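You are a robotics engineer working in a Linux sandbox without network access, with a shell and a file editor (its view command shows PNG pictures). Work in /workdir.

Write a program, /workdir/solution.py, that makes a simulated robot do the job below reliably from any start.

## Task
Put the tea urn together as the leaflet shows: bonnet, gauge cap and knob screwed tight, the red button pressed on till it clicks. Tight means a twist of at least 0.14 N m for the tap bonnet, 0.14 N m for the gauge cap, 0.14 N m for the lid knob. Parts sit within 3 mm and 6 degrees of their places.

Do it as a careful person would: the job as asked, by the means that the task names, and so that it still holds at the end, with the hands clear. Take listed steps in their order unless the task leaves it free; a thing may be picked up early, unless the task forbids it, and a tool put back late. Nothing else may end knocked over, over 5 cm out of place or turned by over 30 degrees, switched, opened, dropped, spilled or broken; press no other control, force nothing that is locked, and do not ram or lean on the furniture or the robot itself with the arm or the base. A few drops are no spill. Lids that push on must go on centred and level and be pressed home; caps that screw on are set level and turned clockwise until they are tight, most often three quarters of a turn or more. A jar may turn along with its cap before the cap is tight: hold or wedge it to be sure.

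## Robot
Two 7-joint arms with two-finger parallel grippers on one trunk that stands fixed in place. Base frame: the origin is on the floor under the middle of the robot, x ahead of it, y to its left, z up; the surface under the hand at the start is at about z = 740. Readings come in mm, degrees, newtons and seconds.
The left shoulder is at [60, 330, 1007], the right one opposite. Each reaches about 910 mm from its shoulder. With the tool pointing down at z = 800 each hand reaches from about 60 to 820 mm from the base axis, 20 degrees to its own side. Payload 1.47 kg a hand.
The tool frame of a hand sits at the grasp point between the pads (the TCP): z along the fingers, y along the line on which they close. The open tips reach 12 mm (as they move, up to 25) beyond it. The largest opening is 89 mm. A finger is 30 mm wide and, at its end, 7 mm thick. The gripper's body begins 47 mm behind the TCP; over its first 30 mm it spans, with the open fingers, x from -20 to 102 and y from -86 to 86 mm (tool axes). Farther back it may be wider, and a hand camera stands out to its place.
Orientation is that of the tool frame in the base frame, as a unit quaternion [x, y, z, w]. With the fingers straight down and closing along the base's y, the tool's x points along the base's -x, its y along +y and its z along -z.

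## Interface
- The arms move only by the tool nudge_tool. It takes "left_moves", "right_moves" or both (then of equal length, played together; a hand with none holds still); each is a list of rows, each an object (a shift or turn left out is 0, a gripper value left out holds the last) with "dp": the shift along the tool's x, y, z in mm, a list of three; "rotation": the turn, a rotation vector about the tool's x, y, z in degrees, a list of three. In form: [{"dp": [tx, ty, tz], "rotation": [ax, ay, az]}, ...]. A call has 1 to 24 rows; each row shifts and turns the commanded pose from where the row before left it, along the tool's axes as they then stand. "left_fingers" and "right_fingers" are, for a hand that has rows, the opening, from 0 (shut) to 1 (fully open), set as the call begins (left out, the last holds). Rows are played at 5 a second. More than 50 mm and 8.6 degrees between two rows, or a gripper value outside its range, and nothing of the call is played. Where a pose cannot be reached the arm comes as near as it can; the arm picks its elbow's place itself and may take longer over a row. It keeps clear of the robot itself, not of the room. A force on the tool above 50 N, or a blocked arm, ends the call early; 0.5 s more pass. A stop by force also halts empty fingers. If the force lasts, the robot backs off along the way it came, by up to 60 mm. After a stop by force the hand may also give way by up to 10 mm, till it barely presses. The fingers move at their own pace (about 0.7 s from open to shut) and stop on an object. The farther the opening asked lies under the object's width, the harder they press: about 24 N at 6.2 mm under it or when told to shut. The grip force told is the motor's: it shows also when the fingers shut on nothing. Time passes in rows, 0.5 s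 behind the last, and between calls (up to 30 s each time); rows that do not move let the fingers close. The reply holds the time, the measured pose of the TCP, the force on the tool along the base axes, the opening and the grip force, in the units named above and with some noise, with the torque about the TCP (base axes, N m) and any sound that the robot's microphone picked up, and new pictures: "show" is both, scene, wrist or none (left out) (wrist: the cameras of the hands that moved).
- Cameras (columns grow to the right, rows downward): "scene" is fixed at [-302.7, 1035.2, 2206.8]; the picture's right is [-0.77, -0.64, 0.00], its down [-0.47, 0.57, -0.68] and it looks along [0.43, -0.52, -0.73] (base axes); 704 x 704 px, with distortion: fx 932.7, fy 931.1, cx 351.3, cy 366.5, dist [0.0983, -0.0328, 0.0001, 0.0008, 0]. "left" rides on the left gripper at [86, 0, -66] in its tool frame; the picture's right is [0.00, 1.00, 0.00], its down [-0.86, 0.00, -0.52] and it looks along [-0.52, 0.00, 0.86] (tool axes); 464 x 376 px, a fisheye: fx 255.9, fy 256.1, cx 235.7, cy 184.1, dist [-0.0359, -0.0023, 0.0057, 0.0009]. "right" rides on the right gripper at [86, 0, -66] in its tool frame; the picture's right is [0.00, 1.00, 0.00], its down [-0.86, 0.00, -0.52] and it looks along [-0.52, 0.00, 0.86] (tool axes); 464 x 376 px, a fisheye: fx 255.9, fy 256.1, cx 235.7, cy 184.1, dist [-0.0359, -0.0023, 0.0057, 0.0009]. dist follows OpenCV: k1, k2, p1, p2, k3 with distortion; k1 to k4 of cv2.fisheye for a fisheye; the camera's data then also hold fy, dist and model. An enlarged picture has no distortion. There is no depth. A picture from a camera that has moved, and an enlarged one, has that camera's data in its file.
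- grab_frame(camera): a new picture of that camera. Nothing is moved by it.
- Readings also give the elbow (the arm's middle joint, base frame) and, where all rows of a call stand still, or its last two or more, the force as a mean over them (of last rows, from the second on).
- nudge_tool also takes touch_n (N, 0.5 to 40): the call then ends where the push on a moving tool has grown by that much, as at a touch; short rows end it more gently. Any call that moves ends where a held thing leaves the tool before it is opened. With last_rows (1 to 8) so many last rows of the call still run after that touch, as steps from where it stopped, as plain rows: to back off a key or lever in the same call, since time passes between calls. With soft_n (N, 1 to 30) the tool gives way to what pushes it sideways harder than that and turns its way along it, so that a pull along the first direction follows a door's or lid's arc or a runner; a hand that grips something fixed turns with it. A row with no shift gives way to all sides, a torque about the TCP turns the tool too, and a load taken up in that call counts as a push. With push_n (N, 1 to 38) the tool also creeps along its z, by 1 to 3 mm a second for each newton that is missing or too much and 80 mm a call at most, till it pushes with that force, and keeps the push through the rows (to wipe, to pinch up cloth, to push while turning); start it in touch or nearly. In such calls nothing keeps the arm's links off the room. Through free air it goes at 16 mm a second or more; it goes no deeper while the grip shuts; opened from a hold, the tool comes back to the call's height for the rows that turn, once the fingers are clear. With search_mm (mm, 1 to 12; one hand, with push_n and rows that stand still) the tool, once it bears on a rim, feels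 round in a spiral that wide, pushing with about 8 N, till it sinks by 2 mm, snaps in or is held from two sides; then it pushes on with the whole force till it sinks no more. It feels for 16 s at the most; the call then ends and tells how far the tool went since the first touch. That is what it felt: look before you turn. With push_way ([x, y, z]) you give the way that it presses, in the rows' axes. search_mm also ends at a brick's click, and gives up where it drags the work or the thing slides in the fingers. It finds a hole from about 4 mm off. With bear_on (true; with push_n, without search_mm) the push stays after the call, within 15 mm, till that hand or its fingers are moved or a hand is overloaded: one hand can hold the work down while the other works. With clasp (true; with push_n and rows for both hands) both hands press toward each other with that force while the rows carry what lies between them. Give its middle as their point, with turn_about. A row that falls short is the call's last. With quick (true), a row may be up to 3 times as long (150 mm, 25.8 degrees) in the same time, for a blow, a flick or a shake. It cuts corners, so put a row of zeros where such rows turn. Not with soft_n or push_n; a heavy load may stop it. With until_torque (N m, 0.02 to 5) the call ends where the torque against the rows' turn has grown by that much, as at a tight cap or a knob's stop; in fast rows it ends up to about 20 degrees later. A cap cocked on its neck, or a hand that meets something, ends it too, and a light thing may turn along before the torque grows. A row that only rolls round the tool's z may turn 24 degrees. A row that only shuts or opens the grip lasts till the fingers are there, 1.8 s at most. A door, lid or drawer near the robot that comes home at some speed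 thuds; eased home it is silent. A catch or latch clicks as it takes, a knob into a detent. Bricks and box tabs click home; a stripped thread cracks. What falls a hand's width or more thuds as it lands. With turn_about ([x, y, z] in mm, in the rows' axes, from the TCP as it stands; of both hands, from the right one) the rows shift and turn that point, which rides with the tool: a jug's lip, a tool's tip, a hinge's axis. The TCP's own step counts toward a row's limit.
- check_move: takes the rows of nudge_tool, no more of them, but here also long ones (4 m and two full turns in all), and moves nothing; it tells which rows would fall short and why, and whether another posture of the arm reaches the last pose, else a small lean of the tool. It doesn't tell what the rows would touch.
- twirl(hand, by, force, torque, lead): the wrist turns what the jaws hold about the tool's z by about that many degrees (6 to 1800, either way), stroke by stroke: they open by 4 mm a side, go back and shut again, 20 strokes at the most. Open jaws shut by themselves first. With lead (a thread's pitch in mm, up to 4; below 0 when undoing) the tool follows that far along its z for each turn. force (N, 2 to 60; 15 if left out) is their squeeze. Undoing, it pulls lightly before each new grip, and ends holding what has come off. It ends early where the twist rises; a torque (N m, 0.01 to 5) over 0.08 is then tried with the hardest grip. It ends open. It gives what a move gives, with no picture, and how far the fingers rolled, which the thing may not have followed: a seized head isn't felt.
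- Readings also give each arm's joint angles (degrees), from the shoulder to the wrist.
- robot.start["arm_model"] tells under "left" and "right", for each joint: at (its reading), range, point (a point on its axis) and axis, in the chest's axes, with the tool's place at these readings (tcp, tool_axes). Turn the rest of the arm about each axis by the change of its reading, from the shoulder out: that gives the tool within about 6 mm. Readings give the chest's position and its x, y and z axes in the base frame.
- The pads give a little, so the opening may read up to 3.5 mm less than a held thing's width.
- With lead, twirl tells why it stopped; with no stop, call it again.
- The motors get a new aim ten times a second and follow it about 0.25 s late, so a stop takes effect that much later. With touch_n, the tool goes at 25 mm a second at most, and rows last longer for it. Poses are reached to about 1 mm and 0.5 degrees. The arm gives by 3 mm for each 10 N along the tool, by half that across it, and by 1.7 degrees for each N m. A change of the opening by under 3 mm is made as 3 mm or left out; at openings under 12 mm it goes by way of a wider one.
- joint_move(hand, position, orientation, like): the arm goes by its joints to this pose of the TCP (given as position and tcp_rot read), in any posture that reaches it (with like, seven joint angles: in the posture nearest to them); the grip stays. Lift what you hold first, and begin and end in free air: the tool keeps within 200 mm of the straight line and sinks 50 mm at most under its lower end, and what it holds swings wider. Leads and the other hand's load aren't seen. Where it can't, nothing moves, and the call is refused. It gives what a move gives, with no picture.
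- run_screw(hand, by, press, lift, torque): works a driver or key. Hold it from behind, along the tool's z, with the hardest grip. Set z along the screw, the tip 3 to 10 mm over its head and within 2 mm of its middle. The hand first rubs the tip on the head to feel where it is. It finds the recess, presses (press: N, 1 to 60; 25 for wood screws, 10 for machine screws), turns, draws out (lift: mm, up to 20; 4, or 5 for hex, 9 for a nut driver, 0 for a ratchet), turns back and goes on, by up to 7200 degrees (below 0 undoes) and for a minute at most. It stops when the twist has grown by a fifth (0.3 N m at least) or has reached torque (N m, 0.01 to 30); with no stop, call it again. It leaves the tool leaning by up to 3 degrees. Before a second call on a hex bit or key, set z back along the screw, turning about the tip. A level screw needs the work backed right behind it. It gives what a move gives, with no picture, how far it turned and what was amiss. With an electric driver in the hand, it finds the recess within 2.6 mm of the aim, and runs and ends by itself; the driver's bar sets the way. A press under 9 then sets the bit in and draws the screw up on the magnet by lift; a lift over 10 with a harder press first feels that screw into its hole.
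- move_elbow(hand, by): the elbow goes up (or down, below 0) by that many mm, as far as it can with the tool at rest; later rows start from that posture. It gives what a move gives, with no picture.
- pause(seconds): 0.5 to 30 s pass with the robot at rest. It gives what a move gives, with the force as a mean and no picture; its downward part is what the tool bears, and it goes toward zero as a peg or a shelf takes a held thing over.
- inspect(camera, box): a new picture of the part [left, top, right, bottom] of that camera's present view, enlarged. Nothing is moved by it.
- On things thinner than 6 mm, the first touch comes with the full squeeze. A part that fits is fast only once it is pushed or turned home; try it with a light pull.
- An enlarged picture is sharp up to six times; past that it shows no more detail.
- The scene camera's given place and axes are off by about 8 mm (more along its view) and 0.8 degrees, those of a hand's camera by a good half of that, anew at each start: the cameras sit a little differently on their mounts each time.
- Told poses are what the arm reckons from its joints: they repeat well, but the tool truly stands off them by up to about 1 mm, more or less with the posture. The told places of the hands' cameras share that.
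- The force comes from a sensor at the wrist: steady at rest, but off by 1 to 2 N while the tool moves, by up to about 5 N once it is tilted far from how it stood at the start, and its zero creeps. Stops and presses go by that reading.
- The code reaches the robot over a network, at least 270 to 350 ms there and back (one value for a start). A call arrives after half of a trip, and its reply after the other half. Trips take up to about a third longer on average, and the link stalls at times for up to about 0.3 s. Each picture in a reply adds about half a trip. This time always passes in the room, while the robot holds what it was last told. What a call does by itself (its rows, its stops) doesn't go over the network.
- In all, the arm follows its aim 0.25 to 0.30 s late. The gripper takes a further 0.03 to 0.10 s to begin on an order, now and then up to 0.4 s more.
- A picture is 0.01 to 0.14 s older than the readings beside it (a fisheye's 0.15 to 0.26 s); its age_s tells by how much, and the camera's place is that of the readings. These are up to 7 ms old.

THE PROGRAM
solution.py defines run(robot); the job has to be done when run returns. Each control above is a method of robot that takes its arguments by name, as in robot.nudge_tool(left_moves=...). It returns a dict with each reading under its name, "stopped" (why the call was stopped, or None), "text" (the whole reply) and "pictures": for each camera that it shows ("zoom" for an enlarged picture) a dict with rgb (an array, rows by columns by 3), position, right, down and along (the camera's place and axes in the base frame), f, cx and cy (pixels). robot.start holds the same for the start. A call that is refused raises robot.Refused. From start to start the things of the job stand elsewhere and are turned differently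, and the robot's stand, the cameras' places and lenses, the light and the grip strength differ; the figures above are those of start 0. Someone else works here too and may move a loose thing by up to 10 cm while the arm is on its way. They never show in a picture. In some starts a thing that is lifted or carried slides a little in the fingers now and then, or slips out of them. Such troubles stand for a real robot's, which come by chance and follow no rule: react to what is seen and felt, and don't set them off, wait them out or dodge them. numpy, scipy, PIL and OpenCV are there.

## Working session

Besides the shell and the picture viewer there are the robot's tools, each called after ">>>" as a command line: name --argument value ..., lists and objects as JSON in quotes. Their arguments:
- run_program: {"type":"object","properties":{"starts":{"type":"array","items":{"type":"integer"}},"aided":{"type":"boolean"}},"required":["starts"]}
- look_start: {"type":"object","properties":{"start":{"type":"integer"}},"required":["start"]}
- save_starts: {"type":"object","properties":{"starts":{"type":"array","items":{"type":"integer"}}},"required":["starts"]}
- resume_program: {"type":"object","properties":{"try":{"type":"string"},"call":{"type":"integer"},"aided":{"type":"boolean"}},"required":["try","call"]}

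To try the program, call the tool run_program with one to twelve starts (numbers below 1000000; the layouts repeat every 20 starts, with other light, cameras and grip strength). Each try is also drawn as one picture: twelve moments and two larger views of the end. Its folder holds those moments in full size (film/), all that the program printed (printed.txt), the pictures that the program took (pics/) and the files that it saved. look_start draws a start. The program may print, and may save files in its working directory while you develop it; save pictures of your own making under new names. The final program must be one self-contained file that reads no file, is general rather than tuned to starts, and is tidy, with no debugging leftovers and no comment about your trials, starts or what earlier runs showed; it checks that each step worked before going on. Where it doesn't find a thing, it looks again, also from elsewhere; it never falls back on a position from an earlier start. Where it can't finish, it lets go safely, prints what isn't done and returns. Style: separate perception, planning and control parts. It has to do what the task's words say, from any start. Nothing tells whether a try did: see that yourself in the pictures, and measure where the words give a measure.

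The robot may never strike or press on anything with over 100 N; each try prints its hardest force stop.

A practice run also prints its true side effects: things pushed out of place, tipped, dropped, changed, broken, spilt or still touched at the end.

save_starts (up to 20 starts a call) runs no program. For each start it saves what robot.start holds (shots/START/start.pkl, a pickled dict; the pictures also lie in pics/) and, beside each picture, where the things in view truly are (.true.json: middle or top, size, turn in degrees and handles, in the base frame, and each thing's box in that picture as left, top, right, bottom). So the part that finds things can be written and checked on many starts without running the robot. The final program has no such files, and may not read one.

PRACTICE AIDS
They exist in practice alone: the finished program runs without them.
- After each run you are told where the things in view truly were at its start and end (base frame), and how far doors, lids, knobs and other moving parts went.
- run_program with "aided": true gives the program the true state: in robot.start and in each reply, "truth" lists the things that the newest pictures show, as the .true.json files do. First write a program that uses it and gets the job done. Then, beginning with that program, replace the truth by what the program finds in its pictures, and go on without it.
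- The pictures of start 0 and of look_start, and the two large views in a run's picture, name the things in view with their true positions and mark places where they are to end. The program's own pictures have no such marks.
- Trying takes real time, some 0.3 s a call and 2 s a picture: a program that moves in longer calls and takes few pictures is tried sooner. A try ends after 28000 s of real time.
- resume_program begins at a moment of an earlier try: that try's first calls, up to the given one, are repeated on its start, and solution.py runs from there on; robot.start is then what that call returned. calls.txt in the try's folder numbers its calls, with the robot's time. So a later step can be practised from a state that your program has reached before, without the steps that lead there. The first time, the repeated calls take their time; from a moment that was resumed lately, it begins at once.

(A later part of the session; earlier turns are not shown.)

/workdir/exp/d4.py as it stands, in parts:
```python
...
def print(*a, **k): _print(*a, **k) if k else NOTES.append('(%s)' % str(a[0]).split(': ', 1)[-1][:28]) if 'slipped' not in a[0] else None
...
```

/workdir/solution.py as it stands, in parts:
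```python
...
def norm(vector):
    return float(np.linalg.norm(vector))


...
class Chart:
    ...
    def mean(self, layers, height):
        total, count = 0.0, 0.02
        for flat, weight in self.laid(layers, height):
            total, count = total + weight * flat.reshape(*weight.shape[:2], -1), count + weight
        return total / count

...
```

>>> run_program --starts '[161,163,164,165,166,167,168,170,171,172,175,176]'

```text
start 161: the program ran to its end; ended at 1195 s after 626 calls; force stops 0; side effects: none; picture: runs/041_start161/film.png
truly, at the start (base frame, mm): drip pan middle [708.0, 409.0, 750.0], turned -175.0 degrees; drip grid middle [528.0, 411.0, 753.0], turned 29.0 degrees; tap plunger middle [419.0, 355.0, 763.0], turned -136.0 degrees; gauge tube middle [821.0, -487.0, 822.0], turned -72.0 degrees; pump stem middle [696.0, 209.0, 801.0], turned 16.0 degrees; leaf basket middle [578.0, 107.0, 762.0], turned 89.0 degrees; white filter disc middle [579.0, 292.0, 756.0], turned 165.0 degrees; water spreader middle [418.0, 168.0, 748.0], turned 88.0 degrees; sealing ring middle [461.0, -520.0, 745.0], turned 73.0 degrees; urn lid middle [504.0, -319.0, 759.0], turned -178.0 degrees; tap bonnet middle [629.0, -296.0, 748.0], turned 48.0 degrees; red tap button middle [362.0, -262.0, 747.0], turned 75.0 degrees; gauge cap middle [650.0, -536.0, 754.0], turned 151.0 degrees; lid knob middle [386.0, -201.0, 751.0], turned 89.0 degrees; tea urn middle [560.0, -68.0, 868.0], turned -90.0 degrees
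truly, at the end (base frame, mm): drip pan middle [470.0, -51.0, 756.0], turned -90.0 degrees; drip grid middle [471.0, -50.0, 763.0], turned -90.0 degrees; white filter disc middle [610.0, -49.0, 925.0], turned -108.0 degrees; water spreader middle [610.0, -49.0, 958.0], turned 47.0 degrees; sealing ring middle [609.0, -51.0, 978.0], turned 122.0 degrees; urn lid middle [610.0, -49.0, 1002.0], turned -165.0 degrees; tap bonnet middle [470.0, -50.0, 884.0], turned -132.0 degrees; red tap button middle [469.0, -50.0, 906.0], turned -159.0 degrees; gauge cap middle [610.0, -160.0, 1002.0], turned -167.0 degrees; lid knob middle [610.0, -49.0, 1023.0], turned 96.0 degrees
The urn is put together.

start 163: the program ran to its end; ended at 1168 s after 608 calls; force stops 0; side effects: none; picture: runs/041_start163/film.png
truly, at the start (base frame, mm): drip pan middle [376.0, 411.0, 750.0], turned 70.0 degrees; drip grid middle [365.0, 41.0, 753.0], turned -93.0 degrees; tap plunger middle [467.0, 24.0, 763.0], turned 117.0 degrees; tap spring middle [749.0, -278.0, 746.0], turned 109.0 degrees; gauge tube middle [676.0, -486.0, 822.0], turned -102.0 degrees; pump stem middle [703.0, -201.0, 801.0], turned -23.0 degrees; leaf basket middle [613.0, 71.0, 762.0], turned -94.0 degrees; white filter disc middle [415.0, 253.0, 756.0], turned 86.0 degrees; water spreader middle [566.0, 247.0, 748.0], turned 71.0 degrees; sealing ring middle [449.0, -558.0, 745.0], turned -92.0 degrees; urn lid middle [475.0, -340.0, 759.0], turned -86.0 degrees; tap bonnet middle [352.0, -345.0, 748.0], turned 128.0 degrees; red tap button middle [630.0, -415.0, 747.0], turned 96.0 degrees; gauge cap middle [674.0, -333.0, 754.0], turned 124.0 degrees; lid knob middle [734.0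, -609.0, 751.0], turned -111.0 degrees; tea urn middle [510.0, -118.0, 868.0], turned -90.0 degrees
truly, at the end (base frame, mm): drip pan middle [421.0, -99.0, 756.0], turned -90.0 degrees; drip grid middle [421.0, -100.0, 763.0], turned -90.0 degrees; water spreader middle [560.0, -100.0, 958.0], turned 46.0 degrees; urn lid middle [560.0, -99.0, 1002.0], turned -77.0 degrees; gauge cap middle [560.0, -210.0, 1002.0], turned 148.0 degrees; lid knob middle [560.0, -99.0, 1023.0], turned 159.0 degrees; red tin lid middle [495.0, 689.0, 746.0], turned -90.0 degrees
The urn is put together.

start 164: the program ran to its end; ended at 1031 s after 532 calls; force stops 0; side effects: none; picture: runs/041_start164/film.png
truly, at the start (base frame, mm): drip pan middle [535.0, 420.0, 750.0], turned -94.0 degrees; drip grid middle [535.0, 511.0, 753.0], turned -51.0 degrees; tap plunger middle [245.0, 148.0, 763.0], turned -160.0 degrees; tap spring middle [508.0, -418.0, 746.0], turned 137.0 degrees; gauge tube middle [564.0, -474.0, 822.0], turned -94.0 degrees; pump stem middle [606.0, 285.0, 801.0], turned 154.0 degrees; leaf basket middle [525.0, 175.0, 762.0], turned -90.0 degrees; white filter disc middle [390.0, 423.0, 756.0], turned 134.0 degrees; water spreader middle [337.0, 193.0, 748.0], turned -82.0 degrees; sealing ring middle [335.0, -485.0, 745.0], turned -96.0 degrees; urn lid middle [420.0, -282.0, 759.0], turned -93.0 degrees; tap bonnet middle [246.0, -288.0, 748.0], turned -18.0 degrees; red tap button middle [542.0, -295.0, 747.0], turned 149.0 degrees; gauge cap middle [667.0, -303.0, 754.0], turned -156.0 degrees; lid knob middle [591.0, -177.0, 751.0], turned -97.0 degrees; tea urn middle [410.0, -18.0, 868.0], turned -90.0 degrees
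truly, at the end (base frame, mm): drip pan middle [321.0, -1.0, 756.0], turned -90.0 degrees; drip grid middle [321.0, -1.0, 763.0], turned 90.0 degrees; gauge tube middle [460.0, -110.0, 933.0], turned -54.0 degrees; water spreader middle [461.0, -1.0, 958.0], turned -92.0 degrees; urn lid middle [460.0, 1.0, 1002.0], turned -51.0 degrees; tap bonnet middle [320.0, -1.0, 884.0], turned 126.0 degrees; red tap button middle [320.0, 0.0, 906.0], turned -42.0 degrees; gauge cap middle [460.0, -110.0, 1002.0], turned -131.0 degrees; lid knob middle [460.0, 1.0, 1023.0], turned -65.0 degrees; empty tier middle [385.0, -660.0, 765.0], turned -90.0 degrees; green chutney pot middle [483.0, -565.0, 753.0], turned -90.0 degrees; red pickle pot middle [557.0, -565.0, 753.0], turned -90.0 degrees; tube holder middle [564.0, -474.0, 757.0], turned -94.0 degrees
The urn is put together.

start 165: the program ran to its end; ended at 1383 s after 755 calls; force stops 0; side effects: none; picture: runs/041_start165/film.png
truly, at the start (base frame, mm): drip pan middle [553.0, 449.0, 750.0], turned -17.0 degrees; drip grid middle [448.0, 489.0, 753.0], turned -117.0 degrees; tap plunger middle [602.0, 306.0, 763.0], turned 150.0 degrees; tap spring middle [241.0, -64.0, 746.0], turned 102.0 degrees; gauge tube middle [556.0, -339.0, 822.0], turned -117.0 degrees; pump stem middle [439.0, 375.0, 801.0], turned -138.0 degrees; leaf basket middle [533.0, 212.0, 762.0], turned -95.0 degrees; white filter disc middle [295.0, 397.0, 756.0], turned 35.0 degrees; water spreader middle [372.0, 218.0, 748.0], turned -85.0 degrees; sealing ring middle [294.0, -419.0, 745.0], turned 92.0 degrees; urn lid middle [353.0, -211.0, 759.0], turned -68.0 degrees; tap bonnet middle [722.0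, -72.0, 748.0], turned 29.0 degrees; red tap button middle [607.0, 106.0, 747.0], turned -15.0 degrees; gauge cap middle [479.0, -371.0, 754.0], turned -128.0 degrees; lid knob middle [428.0, -429.0, 751.0], turned 5.0 degrees; tea urn middle [410.0, 32.0, 868.0], turned -90.0 degrees
truly, at the end (base frame, mm): drip pan middle [321.0, 50.0, 756.0], turned 90.0 degrees; drip grid middle [321.0, 51.0, 763.0], turned 90.0 degrees; urn lid middle [460.0, 50.0, 1002.0], turned -37.0 degrees; tap bonnet middle [320.0, 50.0, 884.0], turned -72.0 degrees; red tap button middle [321.0, 49.0, 906.0], turned 176.0 degrees; gauge cap middle [460.0, -60.0, 1002.0], turned -101.0 degrees; lid knob middle [460.0, 50.0, 1023.0], turned 65.0 degrees; empty tier middle [385.0, -610.0, 765.0], turned -90.0 degrees; green chutney pot middle [483.0, -515.0, 753.0], turned -90.0 degrees; red pickle pot middle [557.0, -515.0, 753.0], turned -90.0 degrees; chapati tier middle [390.0, -775.0, 765.0], turned -90.0 degrees; curry tier middle [540.0, -635.0, 765.0], turned -90.0 degrees
urn lid: it slipped out of the fingers
urn lid: it slipped out of the fingers
urn lid: it slipped out of the fingers
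The urn is put together.

start 166: the program ran to its end; ended at 1200 s after 624 calls; force stops 0; side effects: none; picture: runs/041_start166/film.png
truly, at the start (base frame, mm): drip pan middle [561.0, 425.0, 750.0], turned 25.0 degrees; drip grid middle [448.0, 396.0, 753.0], turned -86.0 degrees; tap plunger middle [497.0, 225.0, 763.0], turned 141.0 degrees; tap spring middle [629.0, -70.0, 746.0], turned 115.0 degrees; gauge tube middle [718.0, -414.0, 822.0], turned -66.0 degrees; pump stem middle [590.0, 277.0, 801.0], turned -35.0 degrees; leaf basket middle [572.0, 119.0, 762.0], turned -88.0 degrees; white filter disc middle [352.0, 276.0, 756.0], turned -63.0 degrees; water spreader middle [421.0, 129.0, 748.0], turned -91.0 degrees; sealing ring middle [452.0, -497.0, 745.0], turned 90.0 degrees; urn lid middle [458.0, -306.0, 759.0], turned -79.0 degrees; tap bonnet middle [284.0, -169.0, 748.0], turned 143.0 degrees; red tap button middle [614.0, -373.0, 747.0], turned 162.0 degrees; gauge cap middle [325.0, -345.0, 754.0], turned 176.0 degrees; lid knob middle [630.0, -500.0, 751.0], turned 107.0 degrees; tea urn middle [460.0, -68.0, 868.0], turned -90.0 degrees
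truly, at the end (base frame, mm): drip pan middle [371.0, -50.0, 756.0], turned 90.0 degrees; drip grid middle [371.0, -50.0, 763.0], turned 90.0 degrees; water spreader middle [511.0, -51.0, 958.0], turned -101.0 degrees; urn lid middle [510.0, -49.0, 1002.0], turned -37.0 degrees; tap bonnet middle [370.0, -50.0, 884.0], turned -71.0 degrees; red tap button middle [370.0, -50.0, 906.0], turned -28.0 degrees; gauge cap middle [510.0, -160.0, 1002.0], turned -158.0 degrees; lid knob middle [510.0, -49.0, 1023.0], turned -175.0 degrees; empty tier middle [435.0, -710.0, 765.0], turned -90.0 degrees; green chutney pot middle [533.0, -615.0, 753.0], turned -90.0 degrees
drip grid: the fingers don't hold the drip grid: they stand at 0.0 mm
drip grid: the drip grid is not where it was seen
The urn is put together.

start 167: the program ran to its end; ended at 1186 s after 607 calls; force stops 0; side effects: none; picture: runs/041_start167/film.png
truly, at the start (base frame, mm): drip pan middle [315.0, 408.0, 750.0], turned 162.0 degrees; drip grid middle [313.0, 253.0, 753.0], turned -5.0 degrees; tap plunger middle [228.0, 104.0, 763.0], turned -159.0 degrees; tap spring middle [201.0, -162.0, 746.0], turned 90.0 degrees; gauge tube middle [673.0, -446.0, 822.0], turned -84.0 degrees; pump stem middle [544.0, 324.0, 801.0], turned -176.0 degrees; leaf basket middle [671.0, -103.0, 762.0], turned -13.0 degrees; white filter disc middle [417.0, 321.0, 756.0], turned -90.0 degrees; water spreader middle [456.0, 132.0, 748.0], turned 23.0 degrees; sealing ring middle [325.0, -507.0, 745.0], turned 169.0 degrees; urn lid middle [340.0, -290.0, 759.0], turned -98.0 degrees; tap bonnet middle [286.0, 80.0, 748.0], turned 136.0 degrees; red tap button middle [588.0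, -230.0, 747.0], turned -7.0 degrees; gauge cap middle [541.0, -209.0, 754.0], turned -114.0 degrees; lid knob middle [550.0, -321.0, 751.0], turned 72.0 degrees; tea urn middle [410.0, -68.0, 868.0], turned -90.0 degrees
truly, at the end (base frame, mm): drip pan middle [321.0, -49.0, 756.0], turned -90.0 degrees; drip grid middle [321.0, -48.0, 763.0], turned -90.0 degrees; gauge tube middle [460.0, -161.0, 933.0], turned -54.0 degrees; water spreader middle [461.0, -51.0, 958.0], turned 13.0 degrees; sealing ring middle [459.0, -49.0, 978.0], turned -105.0 degrees; urn lid middle [460.0, -48.0, 1002.0], turned -72.0 degrees; tap bonnet middle [320.0, -50.0, 884.0], turned 104.0 degrees; red tap button middle [321.0, -50.0, 906.0], turned 177.0 degrees; gauge cap middle [460.0, -160.0, 1002.0], turned -104.0 degrees; lid knob middle [460.0, -48.0, 1023.0], turned 117.0 degrees; empty tier middle [385.0, -710.0, 765.0], turned -90.0 degrees; green chutney pot middle [483.0, -615.0, 753.0], turned -90.0 degrees; red tin lid middle [395.0, 739.0, 746.0], turned -90.0 degrees
drip pan: it slipped out of the fingers
The urn is put together.

start 168: the program ran to its end; ended at 1027 s after 519 calls; force stops 0; side effects: none; picture: runs/041_start168/film.png
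truly, at the start (base frame, mm): drip pan middle [614.0, 453.0, 750.0], turned 1.0 degrees; drip grid middle [412.0, 581.0, 753.0], turned -108.0 degrees; tap plunger middle [268.0, 227.0, 763.0], turned 0.0 degrees; tap spring middle [227.0, 35.0, 746.0], turned -55.0 degrees; gauge tube middle [564.0, -198.0, 822.0], turned -82.0 degrees; pump stem middle [607.0, 48.0, 801.0], turned -16.0 degrees; leaf basket middle [411.0, 263.0, 762.0], turned -84.0 degrees; white filter disc middle [325.0, 430.0, 756.0], turned -143.0 degrees; water spreader middle [504.0, 410.0, 748.0], turned 81.0 degrees; sealing ring middle [301.0, -370.0, 745.0], turned 5.0 degrees; urn lid middle [366.0, -140.0, 759.0], turned -85.0 degrees; tap bonnet middle [487.0, -114.0, 748.0], turned 93.0 degrees; red tap button middle [246.0, -147.0, 747.0], turned 138.0 degrees; gauge cap middle [632.0, -356.0, 754.0], turned -77.0 degrees; lid knob middle [508.0, -341.0, 751.0], turned -108.0 degrees; tea urn middle [410.0, 82.0, 868.0], turned -90.0 degrees
truly, at the end (base frame, mm): drip pan middle [321.0, 101.0, 756.0], turned 90.0 degrees; drip grid middle [321.0, 101.0, 763.0], turned 90.0 degrees; gauge tube middle [459.0, -10.0, 933.0], turned -64.0 degrees; water spreader middle [459.0, 100.0, 958.0], turned 26.0 degrees; sealing ring middle [461.0, 99.0, 978.0], turned -15.0 degrees; urn lid middle [462.0, 100.0, 1002.0], turned -72.0 degrees; tap bonnet middle [320.0, 100.0, 884.0], turned -91.0 degrees; red tap button middle [320.0, 101.0, 906.0], turned -67.0 degrees; gauge cap middle [460.0, -10.0, 1002.0], turned -30.0 degrees; lid knob middle [462.0, 100.0, 1023.0], turned -58.0 degrees; empty tier middle [385.0, -560.0, 765.0], turned -90.0 degrees; green chutney pot middle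 [483.0, -465.0, 753.0], turned -90.0 degrees; chapati tier middle [390.0, -725.0, 765.0], turned -90.0 degrees; curry tier middle [540.0, -585.0, 765.0], turned -90.0 degrees
The urn is put together.

start 170: the program ran to its end; ended at 1248 s after 642 calls; force stops 0; side effects: none; picture: runs/041_start170/film.png
truly, at the start (base frame, mm): drip pan middle [532.0, 567.0, 750.0], turned 132.0 degrees; drip grid middle [389.0, 539.0, 753.0], turned 89.0 degrees; tap plunger middle [359.0, 458.0, 763.0], turned -97.0 degrees; tap spring middle [636.0, 74.0, 746.0], turned 123.0 degrees; gauge tube middle [648.0, -274.0, 822.0], turned -95.0 degrees; pump stem middle [612.0, 426.0, 801.0], turned -84.0 degrees; leaf basket middle [573.0, 284.0, 762.0], turned 7.0 degrees; white filter disc middle [265.0, 358.0, 756.0], turned 156.0 degrees; water spreader middle [410.0, 314.0, 748.0], turned -89.0 degrees; sealing ring middle [345.0, -372.0, 745.0], turned -88.0 degrees; urn lid middle [377.0, -142.0, 759.0], turned -80.0 degrees; tap bonnet middle [232.0, 113.0, 748.0], turned 138.0 degrees; red tap button middle [514.0, -271.0, 747.0], turned -27.0 degrees; gauge cap middle [670.0, -143.0, 754.0], turned 170.0 degrees; lid knob middle [703.0, -347.0, 751.0], turned -149.0 degrees; tea urn middle [410.0, 82.0, 868.0], turned -90.0 degrees
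truly, at the end (base frame, mm): drip pan middle [320.0, 102.0, 756.0], turned -90.0 degrees; drip grid middle [320.0, 102.0, 763.0], turned -90.0 degrees; water spreader middle [460.0, 100.0, 958.0], turned -109.0 degrees; urn lid middle [459.0, 103.0, 1002.0], turned -72.0 degrees; tap bonnet middle [319.0, 102.0, 884.0], turned -4.0 degrees; gauge cap middle [459.0, -9.0, 1002.0], turned -155.0 degrees; lid knob middle [459.0, 103.0, 1023.0], turned -79.0 degrees; empty tier middle [385.0, -560.0, 765.0], turned -90.0 degrees; green chutney pot middle [483.0, -465.0, 753.0], turned -90.0 degrees; chapati tier middle [390.0, -725.0, 765.0], turned -90.0 degrees; curry tier middle [540.0, -585.0, 765.0], turned -90.0 degrees; red pickle pot middle [557.0, -465.0, 753.0], turned -90.0 degrees
drip pan: the drip pan is not where it was seen
The urn is put together.

start 171: the program ran to its end; ended at 1083 s after 574 calls; force stops 0; side effects: none; picture: runs/041_start171/film.png
truly, at the start (base frame, mm): drip pan middle [650.0, 348.0, 750.0], turned 56.0 degrees; drip grid middle [495.0, 234.0, 753.0], turned -164.0 degrees; tap plunger middle [638.0, -132.0, 763.0], turned -17.0 degrees; tap spring middle [524.0, -494.0, 746.0], turned 39.0 degrees; gauge tube middle [608.0, -481.0, 822.0], turned -91.0 degrees; pump stem middle [507.0, 413.0, 801.0], turned 178.0 degrees; leaf basket middle [633.0, 186.0, 762.0], turned -163.0 degrees; white filter disc middle [323.0, 307.0, 756.0], turned 176.0 degrees; water spreader middle [458.0, 119.0, 748.0], turned -90.0 degrees; sealing ring middle [378.0, -516.0, 745.0], turned 45.0 degrees; urn lid middle [481.0, -279.0, 759.0], turned -95.0 degrees; tap bonnet middle [359.0, -239.0,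 748.0], turned -173.0 degrees; red tap button middle [662.0, -328.0, 747.0], turned 44.0 degrees; gauge cap middle [655.0, -219.0, 754.0], turned 87.0 degrees; lid knob middle [741.0, -403.0, 751.0], turned -42.0 degrees; tea urn middle [460.0, -68.0, 868.0], turned -90.0 degrees
truly, at the end (base frame, mm): drip pan middle [371.0, -51.0, 756.0], turned -90.0 degrees; drip grid middle [371.0, -50.0, 763.0], turned -90.0 degrees; water spreader middle [509.0, -52.0, 958.0], turned -100.0 degrees; urn lid middle [510.0, -49.0, 1002.0], turned -59.0 degrees; tap bonnet middle [370.0, -50.0, 884.0], turned 3.0 degrees; red tap button middle [370.0, -50.0, 906.0], turned -147.0 degrees; gauge cap middle [510.0, -160.0, 1002.0], turned 97.0 degrees; lid knob middle [510.0, -49.0, 1023.0], turned 0.0 degrees; empty tier middle [435.0, -710.0, 765.0], turned -90.0 degrees; green chutney pot middle [533.0, -615.0, 753.0], turned -90.0 degrees; red tin lid middle [445.0, 739.0, 746.0], turned -90.0 degrees
The urn is put together.

start 172: the program ran to its end; ended at 1296 s after 671 calls; force stops 0; side effects: none; picture: runs/041_start172/film.png
truly, at the start (base frame, mm): drip pan middle [499.0, 388.0, 750.0], turned 40.0 degrees; drip grid middle [272.0, 305.0, 753.0], turned 175.0 degrees; tap plunger middle [241.0, 170.0, 763.0], turned 6.0 degrees; tap spring middle [288.0, -269.0, 746.0], turned -138.0 degrees; gauge tube middle [585.0, -374.0, 822.0], turned -90.0 degrees; pump stem middle [299.0, 455.0, 801.0], turned -70.0 degrees; leaf basket middle [557.0, 153.0, 762.0], turned -109.0 degrees; white filter disc middle [378.0, 298.0, 756.0], turned -85.0 degrees; water spreader middle [337.0, 137.0, 748.0], turned -92.0 degrees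; sealing ring middle [341.0, -548.0, 745.0], turned 1.0 degrees; urn lid middle [437.0, -280.0, 759.0], turned -78.0 degrees; tap bonnet middle [245.0, -218.0, 748.0], turned -70.0 degrees; red tap button middle [440.0, -416.0, 747.0], turned -67.0 degrees; gauge cap middle [652.0, -200.0, 754.0], turned 44.0 degrees; lid knob middle [611.0, -498.0, 751.0], turned 164.0 degrees; tea urn middle [410.0, -68.0, 868.0], turned -90.0 degrees
truly, at the end (base frame, mm): drip pan middle [321.0, -50.0, 756.0], turned -90.0 degrees; drip grid middle [321.0, -50.0, 763.0], turned 90.0 degrees; sealing ring middle [459.0, -49.0, 978.0], turned 60.0 degrees; urn lid middle [461.0, -50.0, 1002.0], turned -52.0 degrees; tap bonnet middle [320.0, -50.0, 884.0], turned 73.0 degrees; red tap button middle [321.0, -50.0, 906.0], turned 119.0 degrees; lid knob middle [461.0, -50.0, 1023.0], turned -136.0 degrees; empty tier middle [385.0, -710.0, 765.0], turned -90.0 degrees; green chutney pot middle [483.0, -615.0, 753.0], turned -90.0 degrees; red tin lid middle [395.0, 739.0, 746.0], turned -90.0 degrees
drip grid: the drip grid is not where it was seen
sealing ring: the right arm was stopped: stopped (right hand): the held thing left the tool; the commanded pose is now the measured one
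The urn is put together.

start 175: the program ran to its end; ended at 1383 s after 702 calls; force stops 0; side effects: none; picture: runs/041_start175/film.png
truly, at the start (base frame, mm): drip pan middle [408.0, 387.0, 750.0], turned -22.0 degrees; drip grid middle [448.0, 510.0, 753.0], turned -144.0 degrees; tap plunger middle [556.0, 176.0, 763.0], turned 54.0 degrees; tap spring middle [789.0, -33.0, 746.0], turned -28.0 degrees; gauge tube middle [610.0, -282.0, 822.0], turned -91.0 degrees; pump stem middle [392.0, 183.0, 801.0], turned -95.0 degrees; leaf basket middle [619.0, 360.0, 762.0], turned 145.0 degrees; white filter disc middle [591.0, 511.0, 756.0], turned -95.0 degrees; water spreader middle [719.0, 99.0, 748.0], turned 2.0 degrees; sealing ring middle [449.0, -424.0, 745.0], turned 100.0 degrees; urn lid middle [464.0, -205.0, 759.0], turned -83.0 degrees; tap bonnet middle [658.0, -137.0, 748.0], turned -88.0 degrees; red tap button middle [715.0, -214.0, 747.0], turned 10.0 degrees; gauge cap middle [692.0, -22.0, 754.0], turned 166.0 degrees; lid knob middle [754.0, -280.0, 751.0], turned 123.0 degrees; tea urn middle [510.0, 32.0, 868.0], turned -90.0 degrees
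truly, at the end (base frame, mm): drip pan middle [421.0, 50.0, 756.0], turned 90.0 degrees; drip grid middle [421.0, 51.0, 763.0], turned -90.0 degrees; gauge tube middle [559.0, -60.0, 933.0], turned 174.0 degrees; water spreader middle [560.0, 49.0, 958.0], turned -113.0 degrees; sealing ring middle [560.0, 49.0, 978.0], turned 149.0 degrees; urn lid middle [560.0, 51.0, 1002.0], turned -61.0 degrees; tap bonnet middle [420.0, 50.0, 884.0], turned 82.0 degrees; red tap button middle [420.0, 50.0, 906.0], turned -135.0 degrees; gauge cap middle [560.0, -60.0, 1002.0], turned -119.0 degrees; lid knob middle [560.0, 51.0, 1023.0], turned 164.0 degrees; empty tier middle [485.0, -610.0, 765.0], turned -90.0 degrees
drip pan: the drip pan is not where it was seen
The urn is put together.

start 176: the program ran to its end; ended at 1166 s after 600 calls; force stops 0; side effects: none; picture: runs/041_start176/film.png
truly, at the start (base frame, mm): drip pan middle [509.0, 355.0, 750.0], turned -58.0 degrees; drip grid middle [404.0, 505.0, 753.0], turned -1.0 degrees; tap plunger middle [230.0, 47.0, 763.0], turned 156.0 degrees; tap spring middle [620.0, -57.0, 746.0], turned 89.0 degrees; gauge tube middle [586.0, -441.0, 822.0], turned -92.0 degrees; pump stem middle [492.0, 461.0, 801.0], turned -50.0 degrees; leaf basket middle [479.0, 213.0, 762.0], turned -115.0 degrees; white filter disc middle [361.0, 378.0, 756.0], turned -60.0 degrees; water spreader middle [318.0, 217.0, 748.0], turned 160.0 degrees; sealing ring middle [425.0, -424.0, 745.0], turned -88.0 degrees; urn lid middle [450.0, -229.0, 759.0], turned -83.0 degrees; tap bonnet middle [305.0, -276.0, 748.0], turned -96.0 degrees; red tap button middle [253.0, -248.0, 747.0], turned 140.0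 degrees; gauge cap middle [698.0, -244.0, 754.0], turned -52.0 degrees; lid knob middle [639.0, -176.0, 751.0], turned -76.0 degrees; tea urn middle [410.0, -18.0, 868.0], turned -90.0 degrees
truly, at the end (base frame, mm): drip pan middle [321.0, 0.0, 756.0], turned 90.0 degrees; drip grid middle [320.0, 1.0, 763.0], turned 90.0 degrees; water spreader middle [461.0, -1.0, 958.0], turned 148.0 degrees; urn lid middle [459.0, 1.0, 1002.0], turned -57.0 degrees; tap bonnet middle [320.0, 0.0, 884.0], turned 63.0 degrees; red tap button middle [321.0, 0.0, 906.0], turned -83.0 degrees; gauge cap middle [460.0, -110.0, 1002.0], turned -44.0 degrees; lid knob middle [459.0, 1.0, 1023.0], turned -42.0 degrees; empty tier middle [385.0, -660.0, 765.0], turned -90.0 degrees; green chutney pot middle [483.0, -565.0, 753.0], turned -90.0 degrees; red pickle pot middle [557.0, -565.0, 753.0], turned -90.0 degrees
water spreader: it slipped out of the fingers
The urn is put together.
```

```bash
cd /workdir && cmp solution.py exp/final_b.py && echo same && cat tools/checks.py && ls runs | grep '^041' && python3 tools/checks.py /tmp/c1.png runs/041_start{161,163,164,165,166,167} && python3 tools/checks.py /tmp/c2.png runs/041_start{168,170,171,172,175,176} && ls runs/041_start170
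```

```text
same
"""checks.py out RUN... : the pictures taken after each of the last fittings (the hand leaves by joint_move soon after)"""
import sys,glob,json,os,cv2,numpy as np
rows=[]
for d in sys.argv[2:]:
    calls=[l.split()[-1] for l in open(d+'/calls.txt') if l.split()[0].isdigit()]
    zs=sorted(glob.glob(d+'/pics/*_zoom.png')); idx=[i for i,c in enumerate(calls) if c=='inspect']
    assert len(zs)==len(idx),(len(zs),len(idx))
    keep=[]
    for z,i in zip(zs,idx):
        before=calls[max(0,i-5):i]
        if 'joint_move' not in before and 'pause' not in before[-1:] and ('joint_move' in calls[i+1:i+4] or i>len(calls)-5) and json.load(open(z[:-3]+'json'))['position'][2]>930: keep.append(z)
    ims=[cv2.resize(cv2.imread(z),(150,150),interpolation=cv2.INTER_AREA) for z in keep[-10:]]
    ims=[np.zeros((150,150,3),np.uint8)]*(10-len(ims))+ims
    row=np.hstack(ims); cv2.putText(row,d[-3:],(3,14),0,0.5,(0,255,255),1); rows.append(row)
cv2.imwrite(sys.argv[1],np.vstack(rows))
041_start161
041_start163
041_start164
041_start165
041_start166
041_start167
041_start168
041_start170
041_start171
041_start172
041_start175
041_start176
calls.txt
film
film.png
pics
printed.txt
solution.py
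```

View /tmp/c1.png

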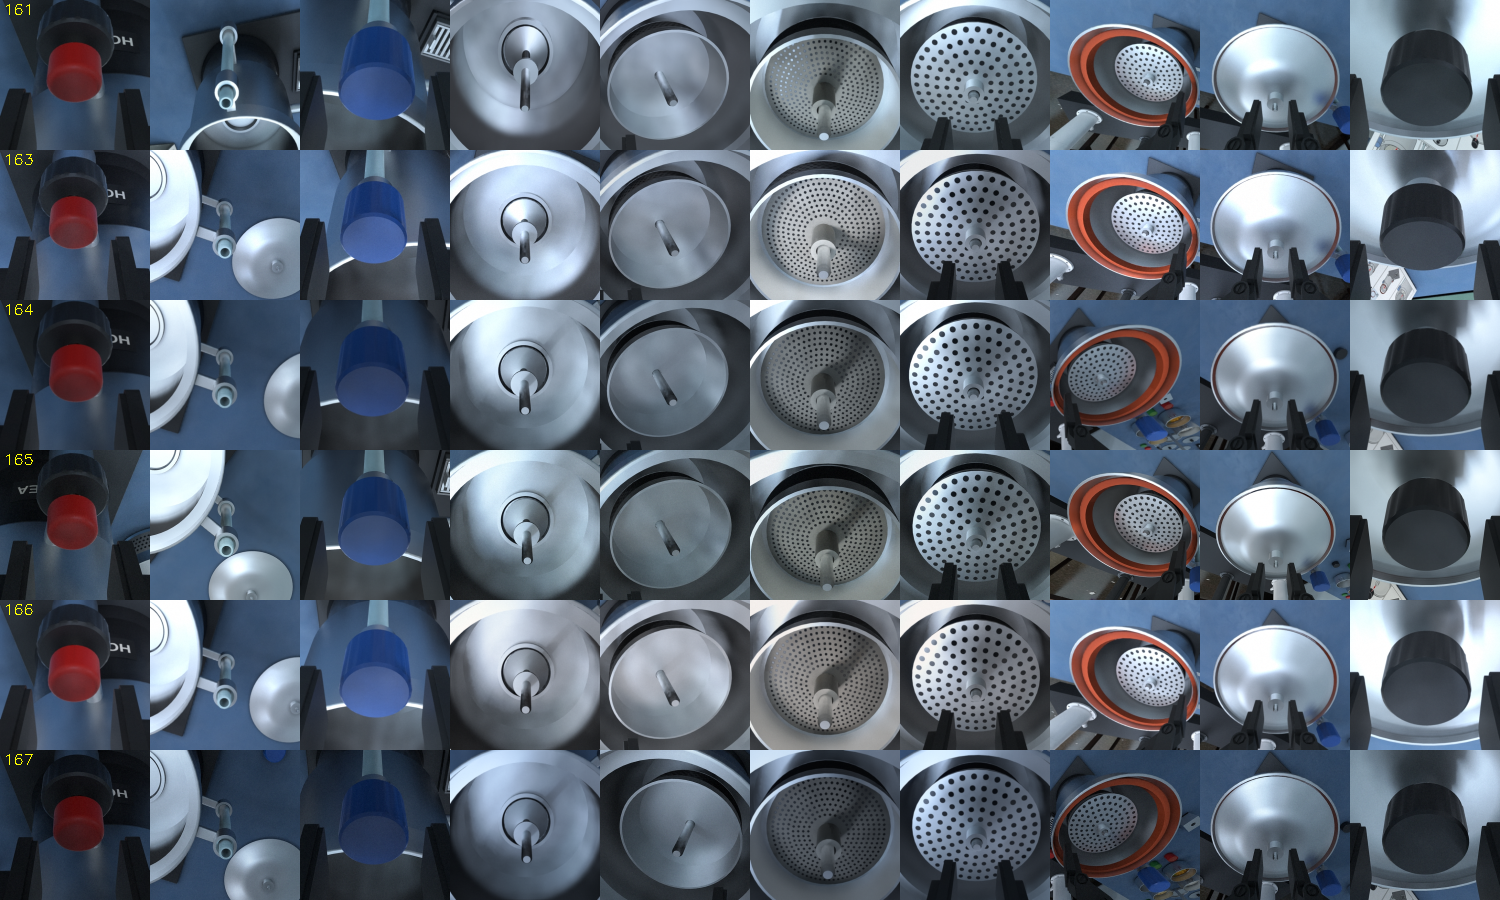

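View /tmp/c2.png

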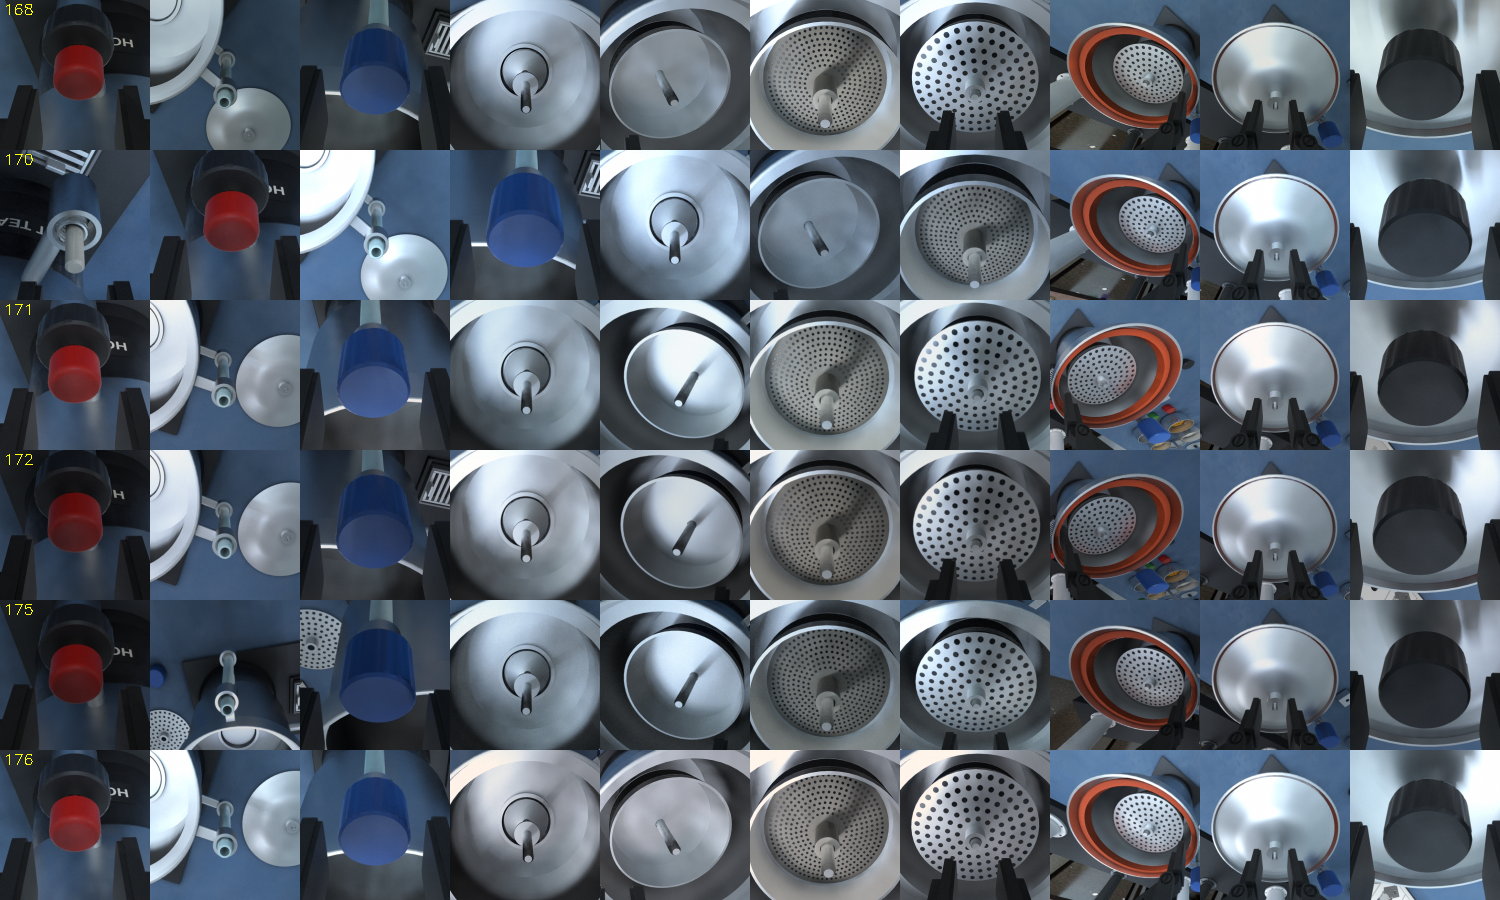

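View /workdir/runs/041_start170/film.png

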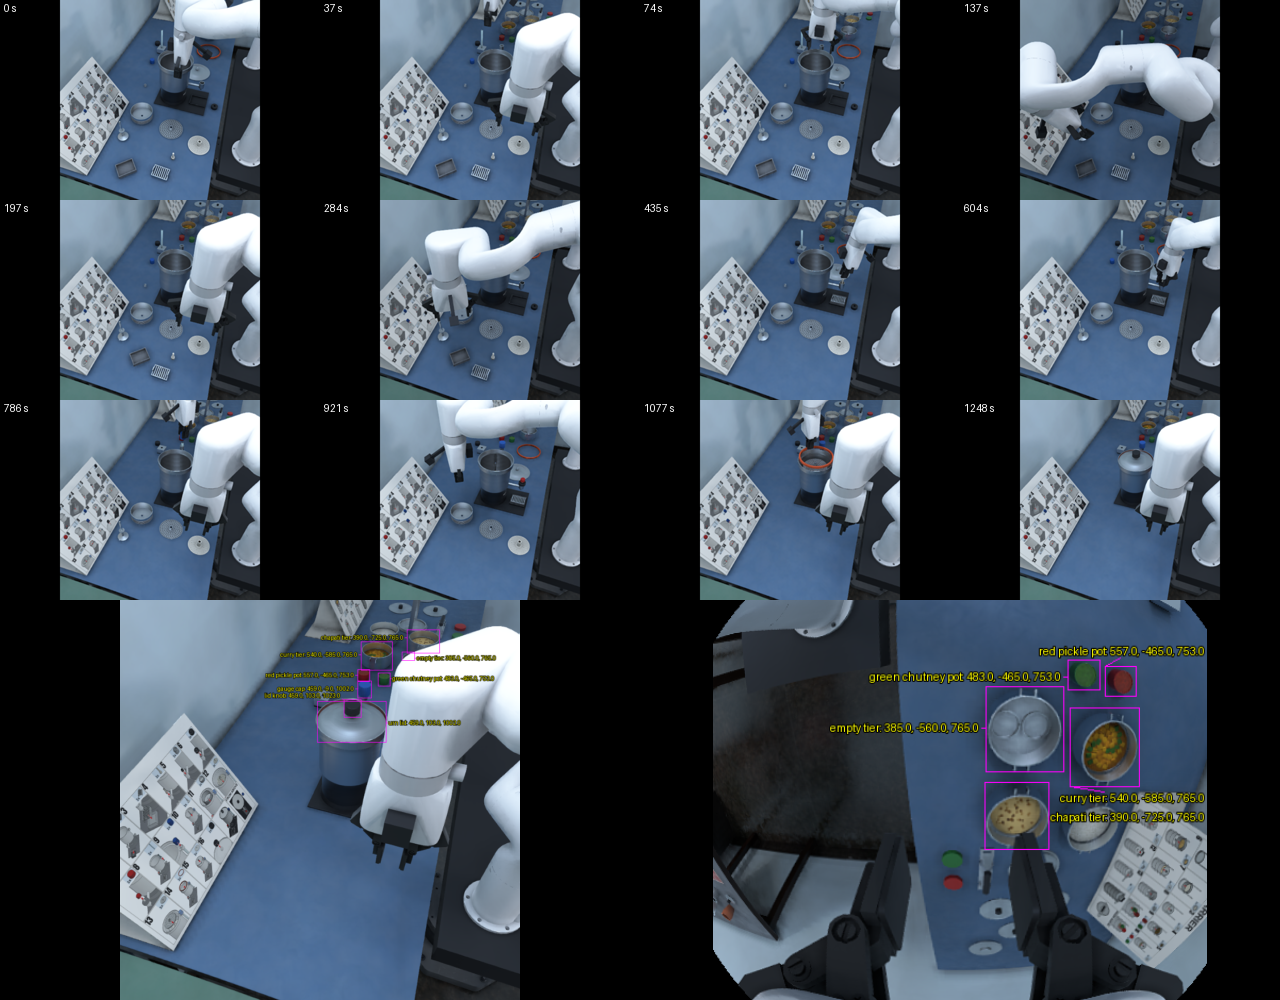

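```bash
cd /workdir && python3 - <<'E'
import numpy as np,cv2,glob
# urn centre at start, bonnet, cap, and the loose-fitting parts at the end (from the run's report)
R={161:((560,-68),(470,-50),(610,-160),dict(pan=(470,-51),grid=(471,-50),spreader=(610,-49),ring=(609,-51),lid=(610,-49))),
163:((510,-118),None,(560,-210),dict(pan=(421,-99),grid=(421,-100),spreader=(560,-100),lid=(560,-99))),
164:((410,-18),(320,-1),(460,-110),dict(pan=(321,-1),grid=(321,-1),spreader=(461,-1),lid=(460,1))),
165:((410,32),(320,50),(460,-60),dict(pan=(321,50),grid=(321,51),lid=(460,50))),
166:((460,-68),(370,-50),(510,-160),dict(pan=(371,-50),grid=(371,-50),spreader=(511,-51),lid=(510,-49))),
167:((410,-68),(320,-50),(460,-160),dict(pan=(321,-49),grid=(321,-48),spreader=(461,-51),ring=(459,-49),lid=(460,-48))),
168:((410,82),(320,100),(460,-10),dict(pan=(321,101),grid=(321,101),spreader=(459,100),ring=(461,99),lid=(462,100))),
170:((410,82),(319,102),(459,-9),dict(pan=(320,102),grid=(320,102),spreader=(460,100),lid=(459,103))),
171:((460,-68),(370,-50),(510,-160),dict(pan=(371,-51),grid=(371,-50),spreader=(509,-52),lid=(510,-49))),
172:((410,-68),(320,-50),None,dict(pan=(321,-50),grid=(321,-50),ring=(459,-49),lid=(461,-50))),
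175:((510,32),(420,50),(560,-60),dict(pan=(421,50),grid=(421,51),spreader=(560,49),ring=(560,49),lid=(560,51))),
176:((410,-18),(320,0),(460,-110),dict(pan=(321,0),grid=(320,1),spreader=(461,-1),lid=(459,1)))}
for s,(c,b,k,P) in R.items():
    ax=np.add(c,(50,18)); d=[]
    if b: d.append(np.subtract(b,ax+(-140,0)))
    if k: d.append(np.subtract(k,ax+(0,-110)))
    sh=np.mean(d,0)
    off={n:round(float(np.linalg.norm(np.subtract(p,ax+sh+((-140,0) if n in('pan','grid') else (0,0))))),1) for n,p in P.items()}
    print(s,'urn shift',sh,off)
ims=[]
for s in R:
    f=cv2.imread(f'runs/041_start{s}/film.png'); im=f[600:1000,120:520].copy(); im=cv2.resize(im,(360,360)); cv2.putText(im,str(s),(4,20),0,0.7,(0,0,255),2); ims.append(im)
cv2.imwrite('/tmp/ends.png',np.vstack([np.hstack(ims[i:i+4]) for i in (0,4,8)]))
E
for s in 161 163 164 165 166 167 168 170 171 172 175 176; do cmp solution.py runs/041_start$s/solution.py; done
grep -nE "open\(|truth|pickle|imwrite|np\.save|np\.load|import os|TODO|debug|trial" solution.py | head -20
grep -nE "^import|^from" solution.py; grep -n "print(" solution.py; grep -n -i "tight\|twist" solution.py | head -30
```

```text
161 urn shift [0. 0.] {'pan': 1.0, 'grid': 1.0, 'spreader': 1.0, 'ring': 1.4, 'lid': 1.0}
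163 urn shift [0. 0.] {'pan': 1.4, 'grid': 1.0, 'spreader': 0.0, 'lid': 1.0}
164 urn shift [ 0.  -0.5] {'pan': 1.1, 'grid': 1.1, 'spreader': 1.1, 'lid': 1.5}
165 urn shift [0. 0.] {'pan': 1.0, 'grid': 1.4, 'lid': 0.0}
166 urn shift [0. 0.] {'pan': 1.0, 'grid': 1.0, 'spreader': 1.4, 'lid': 1.0}
167 urn shift [0. 0.] {'pan': 1.4, 'grid': 2.2, 'spreader': 1.4, 'ring': 1.4, 'lid': 2.0}
168 urn shift [0. 0.] {'pan': 1.4, 'grid': 1.4, 'spreader': 1.0, 'ring': 1.4, 'lid': 2.0}
170 urn shift [-1.   1.5] {'pan': 1.1, 'grid': 1.1, 'spreader': 1.8, 'lid': 1.5}
171 urn shift [0. 0.] {'pan': 1.4, 'grid': 1.0, 'spreader': 2.2, 'lid': 1.0}
172 urn shift [0. 0.] {'pan': 1.0, 'grid': 1.0, 'ring': 1.4, 'lid': 1.0}
175 urn shift [0. 0.] {'pan': 1.0, 'grid': 1.4, 'spreader': 1.0, 'ring': 1.0, 'lid': 1.0}
176 urn shift [0. 0.] {'pan': 1.0, 'grid': 1.0, 'spreader': 1.4, 'lid': 1.4}
667:    def project(trial, ahead=0.0):
669:                for (view, _), pose, rows in zip(sightings, model(trial), edges)]
1157:        return next((trial for trial in points if clearance(self.things(), trial[None] + 0.5 * UP, 1.0) > 0), points[0])
1159:    def is_open(self, point):
1575:                trial = shift(*row) @ way[-1]
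1576:                joints = arm.solve(trial, 1.0, bend)
1578:                    points = np.vstack([apply(blend(way[-1], trial, share), body) for share in (0.5, 1)])
1579:                    choices.append((leeway(arm, room, joints, points, but) - room.crowding(points), trial))
1690:    trials = (shift(*(way * inward)) @ pose for way in range(0, 200, 15))
1691:    return next((trial for trial in trials if arm.solve(trial) is not None), None)
2216:            changed, covered = ([place for place in places if room.is_open(place)]
6:import itertools
7:import math
8:from dataclasses import dataclass, field, replace
9:from functools import cached_property
11:import cv2
12:import numpy as np
13:from scipy.optimize import linear_sum_assignment
14:from scipy.spatial.transform import Rotation
2351:                print(f"{part.name}: {trouble}")
2424:                    print(f"{grip.part.name}: {trouble}")
2447:                print(f"{part.name}: {trouble}")
2462:                print(f"Looking around: {trouble}")
2481:            print(f"Stopped: {reason}.")
2483:    print(f"Not done: {', '.join(left)}." if left else "The urn is put together.")
385:    push: float = 4.0      # how hard it is pressed down as it is tightened
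1038:PLAY, SIDE_PLAY, TIGHT_PLAY = 20.0, 11.0, 5.0   # how much wider the fingers open than a part that stands, lies, or is hemmed in
1474:    """Ways to take a part out of a tight spot and put it in the open just as it lies."""
1477:    return plan_holds(arms, room, part, pose, holds, math.inf) or plan_holds(arms, room, part, pose, holds, math.inf, TIGHT_PLAY)
1831:    def twist(self, axis):
2002:    """Turns a part that is held on its seat clockwise, stroke by stroke, until it is tight."""
2004:    TIGHT = 0.21    # N m, with a margin over what is asked
2028:        """Turns on in small steps under the part's full push. Tells whether the twist came to be tight."""
2032:            twist, push = hand.twist(self.axis) - self.idle_twist, hand.force[2] - self.idle_push
2033:            if twist > self.TIGHT or (step > 2 and twist < 0.1) or self.angle < self.last - 8:
2034:                return twist > self.TIGHT
2039:        """Turns as far as the hand can. Tells whether the part is tight."""
2041:        self.start, self.idle_twist, self.idle_push = self.angle, hand.twist(self.axis), hand.force[2]
2048:            if (stopped or hand.twist(self.axis) - self.idle_twist > 0.1) and self.wring():
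2069:                raise Trouble(f"the {self.part.name} doesn't get tight")
```

View /tmp/ends.png

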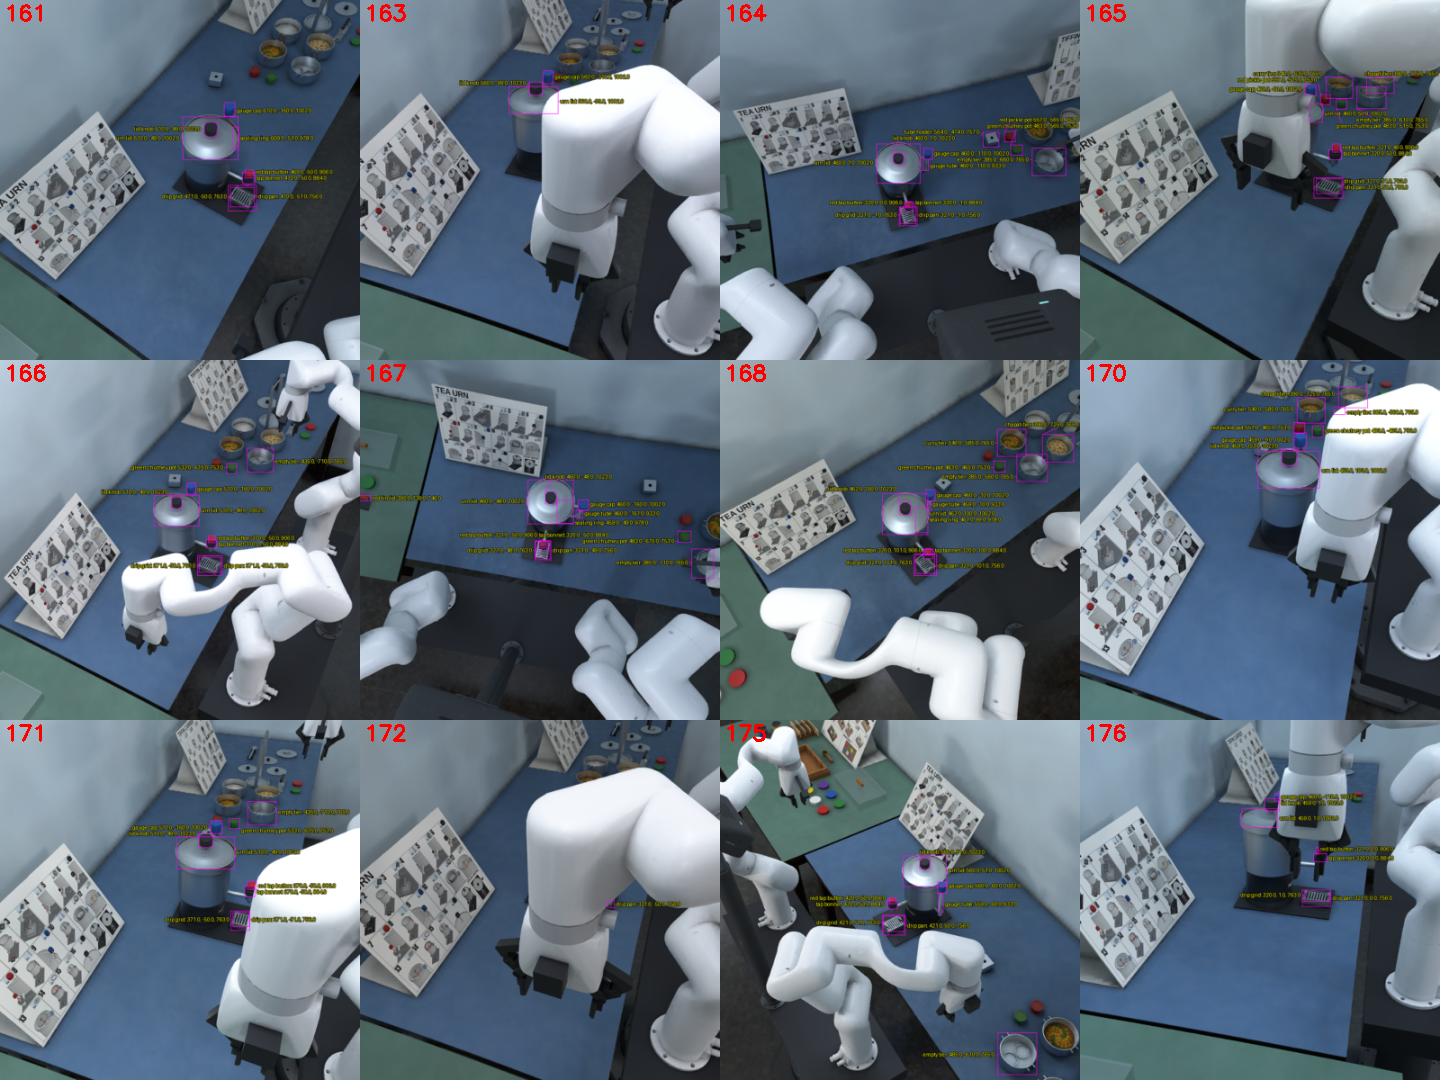

